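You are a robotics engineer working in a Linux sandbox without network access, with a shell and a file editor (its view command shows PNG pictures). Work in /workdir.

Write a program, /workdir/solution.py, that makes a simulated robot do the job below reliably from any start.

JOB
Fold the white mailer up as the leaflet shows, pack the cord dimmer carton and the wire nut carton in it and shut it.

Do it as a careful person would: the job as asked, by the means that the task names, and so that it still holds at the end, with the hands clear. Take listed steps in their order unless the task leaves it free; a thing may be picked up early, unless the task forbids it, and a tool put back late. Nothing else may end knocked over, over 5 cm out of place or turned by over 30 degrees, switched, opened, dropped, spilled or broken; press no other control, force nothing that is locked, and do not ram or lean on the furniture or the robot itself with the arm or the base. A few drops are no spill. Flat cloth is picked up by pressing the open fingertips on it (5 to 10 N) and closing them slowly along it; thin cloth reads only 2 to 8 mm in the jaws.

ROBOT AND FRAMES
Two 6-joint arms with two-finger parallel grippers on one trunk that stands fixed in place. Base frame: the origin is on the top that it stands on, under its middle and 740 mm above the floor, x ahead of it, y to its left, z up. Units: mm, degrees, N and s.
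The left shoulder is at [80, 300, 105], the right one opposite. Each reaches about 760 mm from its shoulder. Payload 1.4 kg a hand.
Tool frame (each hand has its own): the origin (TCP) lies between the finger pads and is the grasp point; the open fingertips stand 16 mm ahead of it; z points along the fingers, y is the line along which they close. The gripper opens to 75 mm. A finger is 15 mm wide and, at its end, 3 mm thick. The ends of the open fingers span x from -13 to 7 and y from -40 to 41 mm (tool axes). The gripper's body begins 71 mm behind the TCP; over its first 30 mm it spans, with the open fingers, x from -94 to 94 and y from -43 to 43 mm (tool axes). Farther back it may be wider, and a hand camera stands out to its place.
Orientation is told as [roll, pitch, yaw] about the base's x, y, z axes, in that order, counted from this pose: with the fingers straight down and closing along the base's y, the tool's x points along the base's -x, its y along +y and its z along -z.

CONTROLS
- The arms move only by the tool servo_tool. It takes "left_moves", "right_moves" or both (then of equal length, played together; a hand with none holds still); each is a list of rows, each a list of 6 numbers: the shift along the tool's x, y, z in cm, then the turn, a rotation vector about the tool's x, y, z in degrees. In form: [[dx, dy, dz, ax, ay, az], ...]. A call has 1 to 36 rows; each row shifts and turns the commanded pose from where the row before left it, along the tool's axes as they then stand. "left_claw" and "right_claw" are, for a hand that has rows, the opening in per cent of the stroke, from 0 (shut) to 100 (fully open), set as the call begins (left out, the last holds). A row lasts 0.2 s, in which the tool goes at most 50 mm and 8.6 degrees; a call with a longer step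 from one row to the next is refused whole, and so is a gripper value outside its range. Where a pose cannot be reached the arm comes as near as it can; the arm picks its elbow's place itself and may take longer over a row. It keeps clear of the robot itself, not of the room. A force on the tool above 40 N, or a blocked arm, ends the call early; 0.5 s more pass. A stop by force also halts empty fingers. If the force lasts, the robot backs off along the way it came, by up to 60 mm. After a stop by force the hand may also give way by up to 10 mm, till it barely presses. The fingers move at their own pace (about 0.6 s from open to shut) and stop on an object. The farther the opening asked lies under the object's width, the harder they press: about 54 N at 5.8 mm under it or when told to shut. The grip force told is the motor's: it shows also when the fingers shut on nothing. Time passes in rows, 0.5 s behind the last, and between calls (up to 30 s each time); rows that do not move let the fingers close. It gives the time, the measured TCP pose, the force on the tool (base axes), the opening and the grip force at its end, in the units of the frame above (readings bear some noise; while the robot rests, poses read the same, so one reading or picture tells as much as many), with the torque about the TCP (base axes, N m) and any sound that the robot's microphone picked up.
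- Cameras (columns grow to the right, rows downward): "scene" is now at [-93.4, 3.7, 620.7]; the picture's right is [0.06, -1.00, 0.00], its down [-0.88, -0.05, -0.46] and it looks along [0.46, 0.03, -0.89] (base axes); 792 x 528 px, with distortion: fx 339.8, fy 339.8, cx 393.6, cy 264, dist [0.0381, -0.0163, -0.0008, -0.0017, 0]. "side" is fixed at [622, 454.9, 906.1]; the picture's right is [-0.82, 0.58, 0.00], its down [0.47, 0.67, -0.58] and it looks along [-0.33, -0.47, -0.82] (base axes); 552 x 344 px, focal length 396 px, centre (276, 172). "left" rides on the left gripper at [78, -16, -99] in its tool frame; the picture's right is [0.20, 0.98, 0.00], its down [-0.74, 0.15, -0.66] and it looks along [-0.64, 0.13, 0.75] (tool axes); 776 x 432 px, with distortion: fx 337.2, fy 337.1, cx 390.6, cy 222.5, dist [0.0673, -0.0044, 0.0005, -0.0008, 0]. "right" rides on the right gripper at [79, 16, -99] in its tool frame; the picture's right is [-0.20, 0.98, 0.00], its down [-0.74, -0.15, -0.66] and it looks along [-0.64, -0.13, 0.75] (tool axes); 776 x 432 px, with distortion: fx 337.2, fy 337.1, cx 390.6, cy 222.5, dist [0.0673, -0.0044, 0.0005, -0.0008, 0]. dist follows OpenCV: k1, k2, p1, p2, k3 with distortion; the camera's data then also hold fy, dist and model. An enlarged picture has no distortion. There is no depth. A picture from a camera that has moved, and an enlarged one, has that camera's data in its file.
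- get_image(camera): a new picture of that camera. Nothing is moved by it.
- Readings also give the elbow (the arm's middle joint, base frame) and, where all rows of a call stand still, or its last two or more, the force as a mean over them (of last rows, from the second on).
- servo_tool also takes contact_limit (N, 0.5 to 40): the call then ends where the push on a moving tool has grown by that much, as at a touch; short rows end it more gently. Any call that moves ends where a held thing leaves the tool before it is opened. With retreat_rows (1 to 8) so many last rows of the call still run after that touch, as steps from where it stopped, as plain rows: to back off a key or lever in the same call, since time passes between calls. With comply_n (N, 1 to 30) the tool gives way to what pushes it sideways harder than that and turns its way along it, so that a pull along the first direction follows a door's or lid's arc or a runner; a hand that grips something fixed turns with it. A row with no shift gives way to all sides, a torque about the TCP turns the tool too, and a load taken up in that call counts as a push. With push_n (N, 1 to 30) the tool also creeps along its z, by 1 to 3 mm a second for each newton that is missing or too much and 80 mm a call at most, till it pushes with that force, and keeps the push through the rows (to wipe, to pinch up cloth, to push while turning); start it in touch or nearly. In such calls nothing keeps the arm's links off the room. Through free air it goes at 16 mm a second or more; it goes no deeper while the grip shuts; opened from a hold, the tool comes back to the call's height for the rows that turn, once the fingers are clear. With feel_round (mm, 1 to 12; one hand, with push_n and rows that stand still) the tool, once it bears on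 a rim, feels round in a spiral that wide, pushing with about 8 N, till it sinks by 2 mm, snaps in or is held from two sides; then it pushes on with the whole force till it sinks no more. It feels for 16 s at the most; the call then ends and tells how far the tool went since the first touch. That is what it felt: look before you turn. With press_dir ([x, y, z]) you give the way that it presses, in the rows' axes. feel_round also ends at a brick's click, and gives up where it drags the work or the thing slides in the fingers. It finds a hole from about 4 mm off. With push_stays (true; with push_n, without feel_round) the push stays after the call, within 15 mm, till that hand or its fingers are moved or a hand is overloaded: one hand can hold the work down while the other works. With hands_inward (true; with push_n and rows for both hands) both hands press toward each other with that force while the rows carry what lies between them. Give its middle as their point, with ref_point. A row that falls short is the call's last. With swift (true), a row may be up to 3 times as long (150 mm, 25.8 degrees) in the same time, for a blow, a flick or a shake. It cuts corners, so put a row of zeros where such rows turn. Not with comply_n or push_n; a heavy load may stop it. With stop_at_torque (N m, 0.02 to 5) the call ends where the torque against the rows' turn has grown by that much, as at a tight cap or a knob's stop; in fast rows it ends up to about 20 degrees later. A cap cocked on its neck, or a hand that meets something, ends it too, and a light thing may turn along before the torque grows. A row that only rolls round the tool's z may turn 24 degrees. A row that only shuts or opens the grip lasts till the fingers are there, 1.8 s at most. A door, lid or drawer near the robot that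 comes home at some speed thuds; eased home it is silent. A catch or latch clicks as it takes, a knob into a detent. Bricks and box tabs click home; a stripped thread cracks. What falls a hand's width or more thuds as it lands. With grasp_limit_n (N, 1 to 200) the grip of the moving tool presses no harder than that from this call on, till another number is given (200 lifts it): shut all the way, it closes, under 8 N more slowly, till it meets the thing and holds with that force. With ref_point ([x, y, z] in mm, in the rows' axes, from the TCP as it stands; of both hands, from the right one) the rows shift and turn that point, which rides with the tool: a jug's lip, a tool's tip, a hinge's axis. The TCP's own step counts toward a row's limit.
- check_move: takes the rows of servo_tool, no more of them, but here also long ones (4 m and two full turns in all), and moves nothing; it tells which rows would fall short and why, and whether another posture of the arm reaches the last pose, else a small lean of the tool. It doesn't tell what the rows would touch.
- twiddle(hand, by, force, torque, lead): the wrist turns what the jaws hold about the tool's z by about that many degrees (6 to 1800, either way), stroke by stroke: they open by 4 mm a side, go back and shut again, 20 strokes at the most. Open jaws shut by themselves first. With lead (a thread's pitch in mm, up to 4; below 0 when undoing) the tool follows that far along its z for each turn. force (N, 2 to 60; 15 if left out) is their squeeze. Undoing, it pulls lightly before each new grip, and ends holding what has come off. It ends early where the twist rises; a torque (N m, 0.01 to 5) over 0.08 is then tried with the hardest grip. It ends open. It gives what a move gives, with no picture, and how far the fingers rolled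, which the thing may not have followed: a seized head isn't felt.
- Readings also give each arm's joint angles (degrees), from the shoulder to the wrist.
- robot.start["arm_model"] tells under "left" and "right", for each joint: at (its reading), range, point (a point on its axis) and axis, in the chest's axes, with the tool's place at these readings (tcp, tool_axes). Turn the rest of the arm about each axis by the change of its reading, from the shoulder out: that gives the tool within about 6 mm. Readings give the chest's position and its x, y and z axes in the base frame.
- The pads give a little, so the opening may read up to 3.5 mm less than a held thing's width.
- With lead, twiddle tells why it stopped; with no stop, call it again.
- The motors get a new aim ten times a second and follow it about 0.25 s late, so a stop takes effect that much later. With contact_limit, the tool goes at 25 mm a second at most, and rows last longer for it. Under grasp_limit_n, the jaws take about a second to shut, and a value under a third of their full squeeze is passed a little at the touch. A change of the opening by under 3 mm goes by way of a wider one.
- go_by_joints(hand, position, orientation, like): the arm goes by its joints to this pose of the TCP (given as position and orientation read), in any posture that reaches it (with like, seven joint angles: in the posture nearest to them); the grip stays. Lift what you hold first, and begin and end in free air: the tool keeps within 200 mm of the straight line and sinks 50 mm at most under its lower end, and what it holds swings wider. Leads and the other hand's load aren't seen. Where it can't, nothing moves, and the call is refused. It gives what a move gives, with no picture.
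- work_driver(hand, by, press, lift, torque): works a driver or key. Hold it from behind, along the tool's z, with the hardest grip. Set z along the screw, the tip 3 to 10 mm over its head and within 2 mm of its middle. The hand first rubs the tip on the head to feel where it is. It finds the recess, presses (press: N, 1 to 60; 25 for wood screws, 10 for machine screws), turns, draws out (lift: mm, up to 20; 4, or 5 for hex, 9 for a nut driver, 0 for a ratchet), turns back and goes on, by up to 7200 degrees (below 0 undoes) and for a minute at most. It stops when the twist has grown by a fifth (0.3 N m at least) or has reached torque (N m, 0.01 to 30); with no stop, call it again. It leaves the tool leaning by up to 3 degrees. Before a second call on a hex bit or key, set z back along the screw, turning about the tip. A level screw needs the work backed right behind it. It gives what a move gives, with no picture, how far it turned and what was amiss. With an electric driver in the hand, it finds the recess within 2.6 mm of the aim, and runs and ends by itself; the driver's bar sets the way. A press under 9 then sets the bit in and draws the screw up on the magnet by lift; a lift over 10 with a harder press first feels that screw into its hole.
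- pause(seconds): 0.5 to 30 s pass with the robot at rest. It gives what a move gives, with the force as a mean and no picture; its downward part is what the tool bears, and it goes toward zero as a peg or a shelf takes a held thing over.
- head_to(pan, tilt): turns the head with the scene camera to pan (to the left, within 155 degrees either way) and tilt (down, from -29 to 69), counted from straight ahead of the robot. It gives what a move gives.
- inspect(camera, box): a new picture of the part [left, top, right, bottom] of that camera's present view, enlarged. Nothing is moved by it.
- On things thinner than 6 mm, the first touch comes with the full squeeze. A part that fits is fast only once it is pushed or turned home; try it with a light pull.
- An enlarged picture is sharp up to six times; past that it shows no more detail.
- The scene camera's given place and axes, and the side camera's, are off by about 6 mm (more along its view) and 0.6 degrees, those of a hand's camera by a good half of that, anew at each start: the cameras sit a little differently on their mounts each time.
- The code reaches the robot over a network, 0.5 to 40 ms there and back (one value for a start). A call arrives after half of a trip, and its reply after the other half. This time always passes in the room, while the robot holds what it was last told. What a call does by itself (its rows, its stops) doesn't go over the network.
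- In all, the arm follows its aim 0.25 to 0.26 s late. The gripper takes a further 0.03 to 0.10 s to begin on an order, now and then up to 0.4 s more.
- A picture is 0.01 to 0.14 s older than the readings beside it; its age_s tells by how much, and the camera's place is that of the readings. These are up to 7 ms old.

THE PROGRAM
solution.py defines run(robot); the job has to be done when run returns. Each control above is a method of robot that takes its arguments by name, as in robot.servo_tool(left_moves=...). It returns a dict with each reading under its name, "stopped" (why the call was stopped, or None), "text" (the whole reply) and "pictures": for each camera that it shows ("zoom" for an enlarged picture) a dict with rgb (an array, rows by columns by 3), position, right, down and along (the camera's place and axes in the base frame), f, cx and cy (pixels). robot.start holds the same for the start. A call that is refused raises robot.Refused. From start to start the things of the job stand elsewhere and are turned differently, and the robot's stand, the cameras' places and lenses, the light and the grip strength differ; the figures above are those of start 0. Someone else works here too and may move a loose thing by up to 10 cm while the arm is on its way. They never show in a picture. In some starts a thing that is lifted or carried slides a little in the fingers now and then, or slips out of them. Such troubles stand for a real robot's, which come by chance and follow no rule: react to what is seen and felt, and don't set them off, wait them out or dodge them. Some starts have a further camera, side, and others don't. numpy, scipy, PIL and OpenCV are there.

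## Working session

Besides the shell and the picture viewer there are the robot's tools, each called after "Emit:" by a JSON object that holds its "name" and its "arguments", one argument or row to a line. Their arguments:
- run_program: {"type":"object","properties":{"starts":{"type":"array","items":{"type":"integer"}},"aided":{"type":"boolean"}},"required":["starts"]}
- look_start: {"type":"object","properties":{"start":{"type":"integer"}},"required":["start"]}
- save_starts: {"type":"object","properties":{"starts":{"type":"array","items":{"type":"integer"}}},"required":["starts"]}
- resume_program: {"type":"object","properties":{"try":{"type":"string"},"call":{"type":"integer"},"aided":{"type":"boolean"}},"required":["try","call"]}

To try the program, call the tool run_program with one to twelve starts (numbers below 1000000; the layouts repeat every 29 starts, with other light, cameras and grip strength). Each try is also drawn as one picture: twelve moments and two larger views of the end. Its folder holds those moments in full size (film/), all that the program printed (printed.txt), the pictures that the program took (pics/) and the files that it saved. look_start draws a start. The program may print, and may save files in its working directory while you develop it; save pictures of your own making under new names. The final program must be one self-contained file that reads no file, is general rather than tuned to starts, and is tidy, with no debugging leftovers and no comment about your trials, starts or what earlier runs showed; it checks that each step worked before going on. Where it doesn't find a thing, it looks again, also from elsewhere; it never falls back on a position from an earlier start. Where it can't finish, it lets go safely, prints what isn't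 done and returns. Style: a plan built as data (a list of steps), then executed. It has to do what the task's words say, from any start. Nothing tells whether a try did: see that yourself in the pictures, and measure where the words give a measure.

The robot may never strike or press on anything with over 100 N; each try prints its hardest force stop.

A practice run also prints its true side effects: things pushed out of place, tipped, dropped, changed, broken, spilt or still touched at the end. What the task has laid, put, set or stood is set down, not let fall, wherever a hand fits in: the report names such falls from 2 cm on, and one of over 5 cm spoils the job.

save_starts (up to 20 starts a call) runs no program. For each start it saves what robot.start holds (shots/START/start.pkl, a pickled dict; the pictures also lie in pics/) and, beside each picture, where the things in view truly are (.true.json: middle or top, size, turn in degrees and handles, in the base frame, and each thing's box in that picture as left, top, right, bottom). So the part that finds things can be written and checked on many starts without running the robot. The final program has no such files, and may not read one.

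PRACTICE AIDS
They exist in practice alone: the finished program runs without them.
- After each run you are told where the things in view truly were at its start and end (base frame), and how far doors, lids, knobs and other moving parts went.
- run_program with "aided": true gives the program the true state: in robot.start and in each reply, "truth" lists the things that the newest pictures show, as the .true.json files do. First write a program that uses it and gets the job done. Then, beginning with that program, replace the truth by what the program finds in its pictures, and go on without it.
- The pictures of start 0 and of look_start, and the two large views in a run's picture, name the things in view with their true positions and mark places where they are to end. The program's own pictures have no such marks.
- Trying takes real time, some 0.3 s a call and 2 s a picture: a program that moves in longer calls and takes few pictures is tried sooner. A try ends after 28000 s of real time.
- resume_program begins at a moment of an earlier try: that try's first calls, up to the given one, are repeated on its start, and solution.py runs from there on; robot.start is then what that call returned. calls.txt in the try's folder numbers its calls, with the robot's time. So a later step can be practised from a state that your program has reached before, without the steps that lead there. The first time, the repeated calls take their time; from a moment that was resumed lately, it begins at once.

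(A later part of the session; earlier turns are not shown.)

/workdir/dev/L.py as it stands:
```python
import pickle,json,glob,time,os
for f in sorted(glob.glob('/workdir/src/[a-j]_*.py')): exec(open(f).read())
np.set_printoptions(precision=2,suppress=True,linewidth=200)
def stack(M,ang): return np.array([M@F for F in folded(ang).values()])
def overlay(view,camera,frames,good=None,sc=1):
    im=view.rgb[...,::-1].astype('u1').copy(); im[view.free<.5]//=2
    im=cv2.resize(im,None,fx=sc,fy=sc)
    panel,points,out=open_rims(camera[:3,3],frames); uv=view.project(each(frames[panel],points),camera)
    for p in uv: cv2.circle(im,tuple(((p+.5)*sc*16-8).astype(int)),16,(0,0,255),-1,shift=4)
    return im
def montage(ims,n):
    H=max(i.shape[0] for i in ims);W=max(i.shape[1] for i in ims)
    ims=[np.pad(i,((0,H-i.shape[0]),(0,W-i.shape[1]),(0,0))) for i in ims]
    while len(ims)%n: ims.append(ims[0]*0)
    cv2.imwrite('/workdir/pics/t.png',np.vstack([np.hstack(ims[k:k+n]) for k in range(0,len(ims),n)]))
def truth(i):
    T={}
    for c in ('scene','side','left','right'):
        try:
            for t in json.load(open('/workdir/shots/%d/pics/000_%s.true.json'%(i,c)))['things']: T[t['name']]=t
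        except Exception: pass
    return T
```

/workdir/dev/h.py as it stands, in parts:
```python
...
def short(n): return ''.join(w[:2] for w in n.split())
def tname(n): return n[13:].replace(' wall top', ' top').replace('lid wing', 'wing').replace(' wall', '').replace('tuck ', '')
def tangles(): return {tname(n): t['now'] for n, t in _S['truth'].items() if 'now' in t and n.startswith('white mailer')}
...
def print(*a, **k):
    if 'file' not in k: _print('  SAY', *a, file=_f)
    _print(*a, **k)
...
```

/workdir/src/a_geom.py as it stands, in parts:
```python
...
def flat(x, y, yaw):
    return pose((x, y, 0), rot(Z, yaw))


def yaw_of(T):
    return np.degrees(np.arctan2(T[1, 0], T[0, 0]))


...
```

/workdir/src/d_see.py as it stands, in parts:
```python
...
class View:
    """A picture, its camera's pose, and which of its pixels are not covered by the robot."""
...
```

```bash
cd /workdir && grep -v 'stops so far' runs/065_start0/log.txt | sed 's/try: return old(self, \*a, \*\*k) *//' | cut -c1-200 | awk '/^STEP 6/{p=1} /^STEP 8/{p=0} p'; grep -n 'stops so far' runs/065_start0/log.txt | head -3 | cut -c1-400; ls -la --time-style=full-iso runs/065_start0/views | awk '{print $7,$9}' | grep key_
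```

```text
STEP 6 break the crease of the front wall t=160.3
 166.4 l [82 40 52] lag[1 0 0] F2 w75.0 M(275 -3 2 30 t0) 
 167.8 l [82 42 -1] lag[ 0  2 12] F26 w74.8 M(275 -3 2 30 t0) 
 173.3 l [81 42 -1] lag[ 0  2 12] F25 w68.6 M(276 -2 2 30 t0) 
 175.5 l [80 42  9] lag[-1  2 12] F25 w67.8 M(276 -2 2 30 t0) fr=17
 181.0 M(276 -1 2 30 t0) 
 181.9 l [81 42  6] lag[ 1  2 11] F24 w67.8 M(276 -1 2 30 t0) fr=10
 183.2 l [85 41  7] lag[ 1  1 10] F21 w74.5 M(276 -1 2 30 t0) fr=5
 184.3 l [84 40 53] lag[0 0 0] F1 w74.8 M(276 -1 2 30 t0) 
 186.5 l [149 261 149] lag[ 1 -1 -1] F1 w74.8 r [-156 -256  151] lag[-1 -1  1] F1 w30.5 M(276 -1 2 30 t0) 
  LOOK cpu0.1 box(276.0 0.4 30.4) err(0.0 0.0 0.0) 
STEP 7 raise the front wall and the back wall t=186.5
 189.4 l [118  66  55] lag[ 1  1 -1] F2 w30.5 r [-175 -111   53] lag[ 0 -1  0] F1 w9.2 M(276 -1 2 30 t0) fr=5
 190.6 l [116  66  19] lag[0 0 0] F1 w30.5 r [-175 -111    5] lag[0 0 0] F4 w9.2 M(276 -1 2 30 t0) 
 192.1 l [103  64  17] lag[ 6 -1  2] F11 w30.2 M(276 -1 2 30 t0) 
 193.5 l [80 66 23] lag[ 2  0 -1] F2 w30.5 M(264 1 7 33 t4) 
 194.8 l [74 66 30] lag[-4  0  6] F2 w2.5 M(262 3 2 33 t0) fr=36
 196.5 l [47 66 42] lag[-10   0  10] F24 w2.8 M(259 2 2 34 t0) fr=74
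 197.4 r [-175 -110   62] lag[ 0  0 -1] F1 w9.2 M(257 2 2 33 t0) 
 199.7 l [105   2  45] lag[-7  3  3] F2 w2.5 M(298 6 2 -2 t0) 
 203.5 r [-94 -63  62] lag[ 0  1 -1] F1 w0.0 M(298 6 2 -2 t0) 
 204.4 r [-93 -65   6] lag[ 1 -1  3] F8 w0.0 M(299 6 2 -2 t0) 
 205.3 r [-95 -68   1] lag[22 24 25] F16 w0.0 M(299 6 2 -2 t0) 
 209.8 l [-96  65 141] lag[ 33 -11  17] F22 w2.5 M(240 9 53 1 t92) fr=10 ba=92
 213.5 r [ -28 -295  150] lag[0 0 0] F2 w0.0 M(240 9 53 1 t92) 
 214.8 l [-120   63  129] lag[ 48 -15  41] F29 w2.8 M(237 9 53 1 t96) fr=32 ba=96
 224.3 M(237 8 53 1 t96) 
 227.7 l [ 12  69 126] lag[-2 -1  2] F1 w2.5 M(273 18 45 -3 t42) fr=27 ba=46
 230.0 l [31 60 47] lag[-3 -4  4] F4 w2.5 M(284 2 3 -1 t1) fr=74 ba=9
 231.7 l [32 53 40] lag[ 10 -13  14] F10 w2.5 M(308 -12 2 1 t0) fr=118 li=-3
 239.2 M(308 -12 2 2 t0) 
 241.1 l [55 57 47] lag[ 5 -9  4] F2 w2.5 M(297 -5 3 1 t1) fr=72
 242.2 l [50 65 44] lag[ 0 -1  1] F1 w39.5 M(295 -5 15 1 t14) fr=68 ba=16
 243.2 l [63 91 85] lag[-1 -1  1] F1 w39.5 M(296 -5 16 1 t16) 
 245.3 l [-35 310 148] lag[ 0  0 -2] F0 w39.5 M(296 -5 16 1 t16) 
  LOOK cpu0.1 box(296.1 -3.4 1.4) err(0.0 0.0 0.0) 
  SAY raise the front wall and the back wall: the back stands at only 17 degrees; trying again
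  LOOK cpu0.1 box(296.1 -3.4 1.4) err(0.0 0.0 0.0) 
 247.9 l [82 90 70] lag[1 1 1] F3 w50.4 M(297 -5 13 0 t13) 
 250.0 l [66 68 34] lag[1 2 0] F1 w50.4 M(295 -6 13 0 t13) fr=66
 251.5 l [66 67 34] lag[0 1 0] F1 w2.2 M(303 -7 9 0 t7) fr=60
 253.2 l [58 65 32] lag[ 1 -1  0] F2 w2.2 M(301 -9 7 1 t6) fr=74
 254.4 l [88 57 33] lag[-3  0  1] F2 w2.2 M(322 -12 8 -5 t7) 
 256.3 r [-95 -65  61] lag[-1 -1 -2] F1 w0.0 M(323 -12 8 -5 t7) 
 257.2 r [-93 -64   6] lag[1 0 3] F8 w0.0 M(323 -12 8 -5 t7) ba=7
 258.1 r [-96 -66   0] lag[21 26 24] F16 w0.0 M(323 -12 8 -5 t7) 
 262.5 l [-98  68 121] lag[17 -8  5] F8 w2.2 M(249 -3 54 -1 t110) fr=-11 ba=107 li=3
 266.2 r [ -30 -298  149] lag[-1  0 -1] F2 w0.0 M(233 -3 53 -2 t101) fr=-4 ba=101
 267.5 l [-146   65   96] lag[  6 -12  10] F6 w2.2 M(214 -7 41 -4 t131) fr=-16 ba=131
 277.0 M(214 -7 40 -4 t132) 
 280.4 l [ 21  69 114] lag[-2  0  2] F2 w2.2 M(307 -5 49 -5 t59) fr=14 ba=66
 282.7 l [39 60 34] lag[-1 -2  2] F2 w2.2 M(308 -18 8 -1 t7) fr=72
 284.4 l [40 63 29] lag[ 3 -2  3] F1 w2.2 M(305 -20 7 0 t6) fr=115
 291.9 M(305 -20 7 0 t6) 
 293.8 l [60 64 33] lag[-1 -1  1] F3 w2.2 M(308 -17 8 -1 t5) fr=70
 294.9 l [61 65 32] lag[0 0 1] F0 w40.0 M(308 -17 2 -1 t0) fr=65
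 295.9 l [72 91 73] lag[0 1 0] F1 w40.0 M(308 -17 2 -1 t0) 
 298.1 l [-33 310 153] lag[2 0 3] F1 w40.0 M(308 -17 2 -1 t0) 
  LOOK cpu0.1 box(308.1 -15.3 -0.6) err(0.0 0.0 0.0) 
104:   TEXT stops so far: 1, the hardest at 40 N | stopped in row 2 (right hand): the force on the tool passed its limit at 40 N (the readings are from after the stop); the commanded pose is now the measured one
106:   TEXT stops so far: 1, the hardest at 40 N
108:   TEXT stops so far: 1, the hardest at 40 N
22:23:55.526780630 key_00.pkl
22:24:02.714725142 key_01.pkl
22:25:15.945725048 key_02.pkl
22:25:19.551452130 key_03.pkl
22:25:37.681719328 key_04.pkl
22:26:20.666178679 key_05.pkl
22:27:50.529269604 key_06.pkl
22:28:22.089805882 key_07.pkl
22:32:36.561305516 key_08.pkl
22:33:22.929947155 key_09.pkl
22:34:09.863707701 key_10.pkl
22:34:56.459720850 key_11.pkl
22:35:48.273071462 key_12.pkl
22:36:31.389271991 key_13.pkl
22:37:13.970086272 key_14.pkl
22:38:43.390687653 key_15.pkl
22:40:11.936257036 key_16.pkl
22:40:37.425920710 key_17.pkl
22:41:08.369673144 key_18.pkl
22:42:39.293573673 key_19.pkl
22:43:26.396950927 key_20.pkl
```

```bash
cd /workdir && cat runs/065_start6/log.txt | cut -c1-200 | head -30; ls runs/065_start6/views runs/065_start20/views; cat dev/v5.py; cat > dev/w1.py <<'EOF'
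exec(open('/workdir/dev/L.py').read())
import sys
def load(f):
    d=pickle.load(open(f,'rb')); v=View(d['picture'],d['reply'],d['camera']); v.pose=d['pose']; return d,v
if __name__=='__main__':
    ims=[]
    for f in sys.argv[1:]:
        d,v=load(f); ims.append(overlay(v,v.pose,stack(d['box'],d['angles'])))
        print(f,d['box'][:2,3],yaw_of(d['box']),d['truth']['white mailer']['centre'],d['truth']['white mailer']['yaw'],v.rgb.shape)
    montage(ims,2)
EOF
python dev/w1.py $(ls runs/065_start6/views/0*.pkl | head -2) $(ls runs/065_start20/views/0*.pkl | head -2)
```

```text
STEP 0 find the flat mailer t=0.0
   2.7 ANCHOR                                         l [151 175  96] lag[0 0 0] F1 w75.0 M(203 211 2 -25 t0) 
   3.4 ANCHOR                                         r [ 392 -371  112] lag[0 0 0] F1 w75.0 M(203 211 2 -25 t0) 
   5.6 try: return old(self, *a, **k)                 l [-85 235 151] lag[-1  0  1] F1 w75.0 r [ 281 -585  148] lag[ 0  0 -2] F0 w75.0 M(203 211 2 -25 t0) 
STEP 1 check the arms against the cameras t=5.6
   7.7 try: return old(self, *a, **k)                 l [ 33 124 149] lag[ 1  0 -1] F1 w75.0 r [ 277 -424  149] lag[ 0  0 -1] F1 w75.0 M(203 211 2 -25 t0) 
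  10.1 try: return old(self, *a, **k)                 l [-82 235 152] lag[3 1 2] F1 w75.0 r [ 281 -585  151] lag[0 0 1] F2 w75.0 M(203 211 2 -25 t0) 
  SAY check the arms against the cameras: the mailer is not seen; trying again
  12.6 try: return old(self, *a, **k)                 l [ 31 123 150] lag[-2 -1  0] F1 w75.0 r [ 276 -425  149] lag[ 0 -1 -1] F1 w75.0 M(203 211 2 -25 t0) 
  15.2 try: return old(self, *a, **k)                 l [-84 237 151] lag[0 2 1] F1 w75.0 r [ 281 -585  150] lag[ 0 -1  0] F1 w75.0 M(203 211 2 -25 t0) 
  EXC Trouble('the mailer is not seen') 
  SAY Stopped: the mailer is not seen.
Not done: check the arms against the cameras; make room by the cord dimmer carton; make room by the wire nut carton; draw the blank between the hands; check the arms at the place of work; break the cr
runs/065_start20/views:
001_look.pkl
002_look.pkl
003_look.pkl
004_look.pkl
005_look.pkl
006_look.pkl
key_00.pkl
key_01.pkl
state_00.pkl
state_01.pkl

runs/065_start6/views:
001_look.pkl
002_look.pkl
003_look.pkl
004_look.pkl
005_look.pkl
006_look.pkl
key_00.pkl
key_01.pkl
state_00.pkl
state_01.pkl
exec(open('/workdir/dev/L.py').read())
ims=[]
for i in range(29):
    s=pickle.load(open('shots/%d/start.pkl'%i,'rb')); T=truth(i); o='%2d '%i
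    for n,col,size,c,h in (('cord dimmer carton','blue',(110,50,18),(170,400,0),'left'),('wire nut carton','red',(75,48,18),(170,-250,0),'right')):
      for cam in ('scene',h):
        v=View(s['pictures'][cam],s,cam); t0=time.time(); L=v.tinted(col); F=carton_faces(*size)
        sc,C=search(v,L,F,flat(*c),range(0,360,15),330,4,12)
        sc2,C=search(v,L,F,C,range(-12,13,2),8,1.5,12)
        t=T[n]; o+='| %.2f %.2f %5.0f %5.0f %4.0f '%(sc,sc2,*(C[:2,3]-t['centre'][:2]),(yaw_of(C)-t['yaw']+90)%180-90)
        if i in (7,12) : ims.append(cv2.resize(np.dstack([L*255,v.card()*255,v.free*100]).astype('u1'),None,fx=.5,fy=.5))
    print(o,'%.1fs'%(time.time()-t0))
montage(ims,4)
runs/065_start6/views/001_look.pkl [190. 200.] -23.999999999999996 [203.0, 211.0, 2.0] 65.0 (524, 792, 3)
runs/065_start6/views/002_look.pkl [190. 200.] -23.999999999999996 [203.0, 211.0, 2.0] 65.0 (524, 792, 3)
runs/065_start20/views/001_look.pkl [226. 218.] 29.999999999999996 [236.0, 218.0, 2.0] 117.0 (524, 792, 3)
runs/065_start20/views/002_look.pkl [226. 218.] 29.999999999999996 [236.0, 218.0, 2.0] 117.0 (524, 792, 3)
```

View /workdir/pics/t.png

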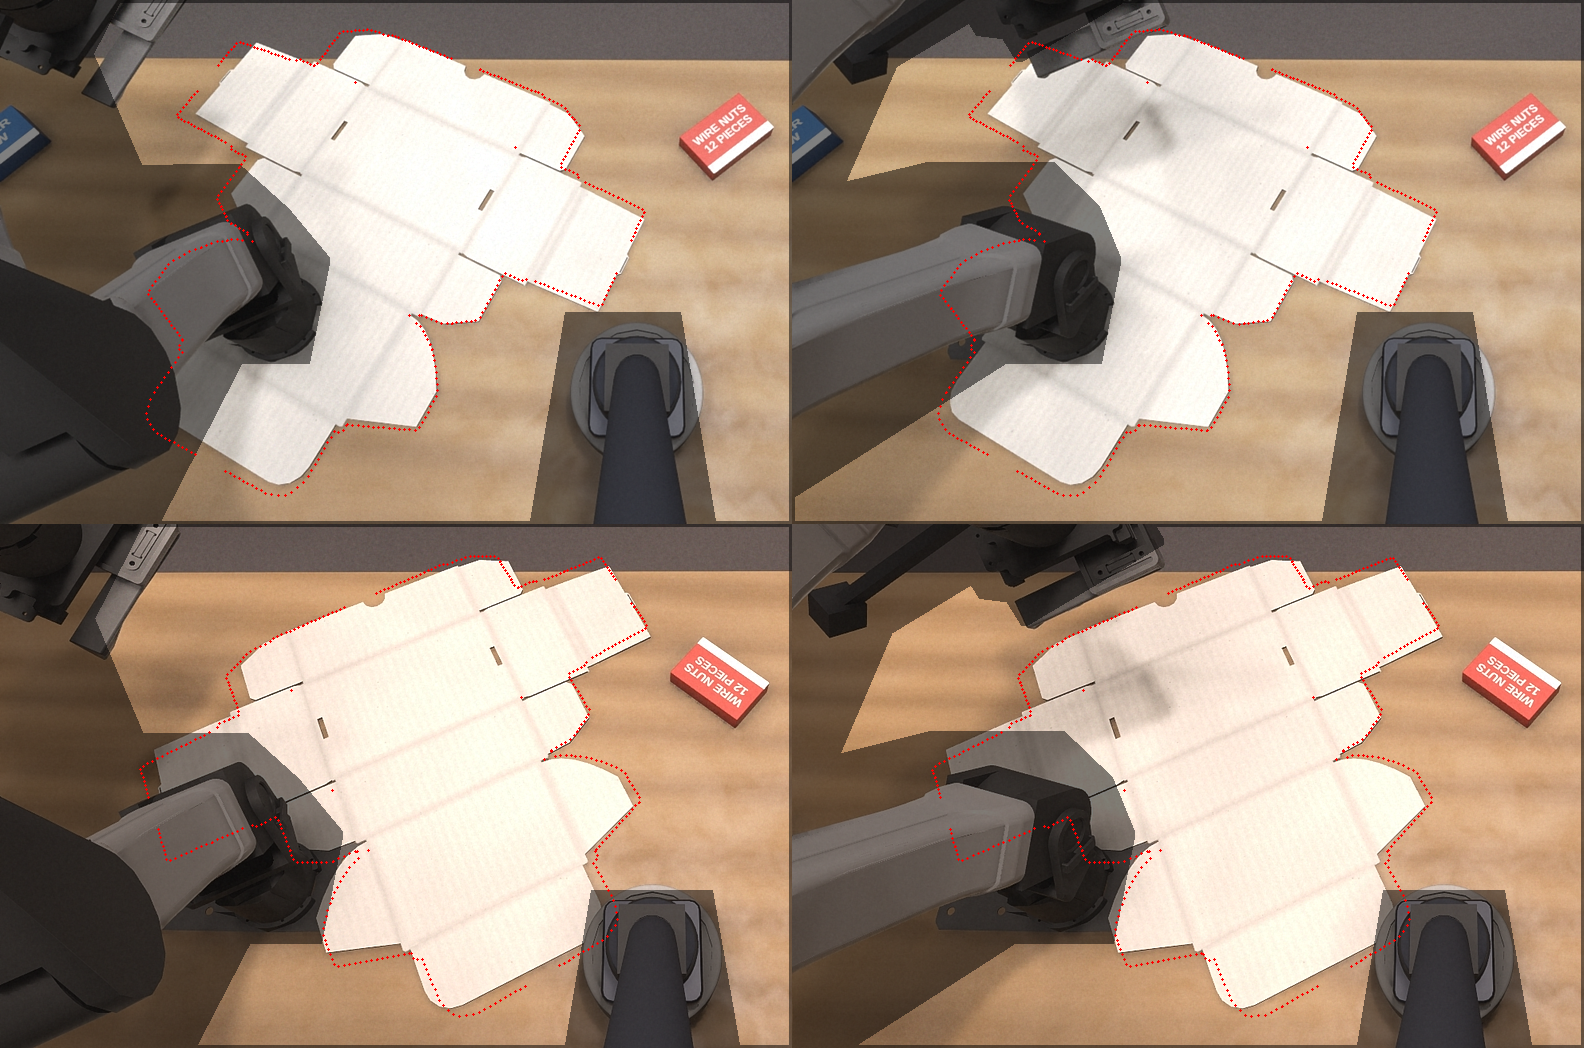

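```bash
cd /workdir && cat > dev/w1.py <<'EOF'
exec(open('/workdir/dev/L.py').read())
import sys
def tname(n): return n[13:].replace(' wall top', ' top').replace('lid wing', 'wing').replace(' wall', '').replace('tuck ', '')
def load(f):
    d=pickle.load(open(f,'rb')); v=View(d['picture'],d['reply'],d['camera']); v.pose=d['pose']
    t=d['truth'].get('white mailer')
    if t:
        d['tb']=d['K']@flat(t['centre'][0],t['centre'][1],t['yaw']-90); d['ta']={tname(n):x['now'] for n,x in d['truth'].items() if 'now' in x and n.startswith('white mailer')}
    return d,v
if __name__=='__main__':
    ims=[]
    for f in sys.argv[1:]:
        d,v=load(f); im=overlay(v,v.pose,stack(d['tb'],d['ta'])); cv2.putText(im,f[-16:-4]+' '+d['step'],(5,20),0,.6,(0,255,0),2); ims.append(im)
    montage(ims,2)
EOF
python - <<'EOF'
import pickle,glob
for f in sorted(glob.glob('/workdir/runs/065_start0/views/0*.pkl')):
    d=pickle.load(open(f,'rb')); print(f[-16:],d['step'],end=' | ')
EOF
```

```text
ews/001_look.pkl check the arms against the cameras | ews/002_look.pkl check the arms against the cameras | ews/003_look.pkl check the arms against the cameras | ews/004_look.pkl check the arms against the cameras | ews/005_spot.pkl make room by the cord dimmer carton | ews/006_spot.pkl make room by the wire nut carton | ews/007_spot.pkl make room by the wire nut carton | ews/008_spot.pkl make room by the wire nut carton | ews/009_look.pkl draw the blank between the hands | /010_confirm.pkl draw the blank between the hands | ews/011_look.pkl draw the blank between the hands | /012_confirm.pkl draw the blank between the hands | ews/013_look.pkl draw the blank between the hands | ews/014_look.pkl check the arms at the place of work | ews/015_look.pkl check the arms at the place of work | ews/016_look.pkl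 check the arms at the place of work | ews/017_look.pkl check the arms at the place of work | /018_confirm.pkl break the crease of the front wall | ews/019_look.pkl break the crease of the front wall | /020_confirm.pkl raise the front wall and the back wall | ews/021_look.pkl raise the front wall and the back wall | ews/022_look.pkl raise the front wall and the back wall | /023_confirm.pkl raise the front wall and the back wall | ews/024_look.pkl raise the front wall and the back wall | /025_confirm.pkl turn the box round | ews/026_look.pkl turn the box round | /027_confirm.pkl stand the front wall upright | ews/028_look.pkl stand the front wall upright | /029_confirm.pkl fold the left back ear in | ews/030_look.pkl fold the left back ear in | /031_confirm.pkl fold the left front ear in | ews/032_look.pkl fold the left front ear in | /033_confirm.pkl fold the right back ear in | ews/034_look.pkl fold the right back ear in | /035_confirm.pkl fold the right front ear in | ews/036_look.pkl fold the right front ear in | /037_confirm.pkl roll the left side wall in | ews/038_look.pkl roll the left side wall in | /039_confirm.pkl roll the right side wall in | ews/040_look.pkl roll the right side wall in | ews/041_spot.pkl pack the cord dimmer carton | ews/042_spot.pkl pack the cord dimmer carton | /043_confirm.pkl pack the cord dimmer carton | ews/044_spot.pkl pack the wire nut carton | ews/045_spot.pkl pack the wire nut carton | /046_confirm.pkl pack the wire nut carton | /047_confirm.pkl fold the wings of the lid | ews/048_look.pkl fold the wings of the lid | /049_confirm.pkl fold the flap | ews/050_look.pkl fold the flap | /051_confirm.pkl shut the lid | ews/052_look.pkl shut the lid | ews/053_look.pkl shut the lid | /054_confirm.pkl shut the lid | ews/055_look.pkl shut the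 lid | ews/056_look.pkl shut the lid | /057_confirm.pkl shut the lid | ews/058_look.pkl shut the lid | 
```

```bash
cd /workdir && python dev/w1.py runs/065_start0/views/{019,024,026,028,030,036}_look.pkl && cp pics/t.png pics/u1.png &&  python dev/w1.py runs/065_start0/views/{038,040,048,050,052}_look.pkl runs/065_start0/views/047_confirm.pkl
```

```text
(no output)
```

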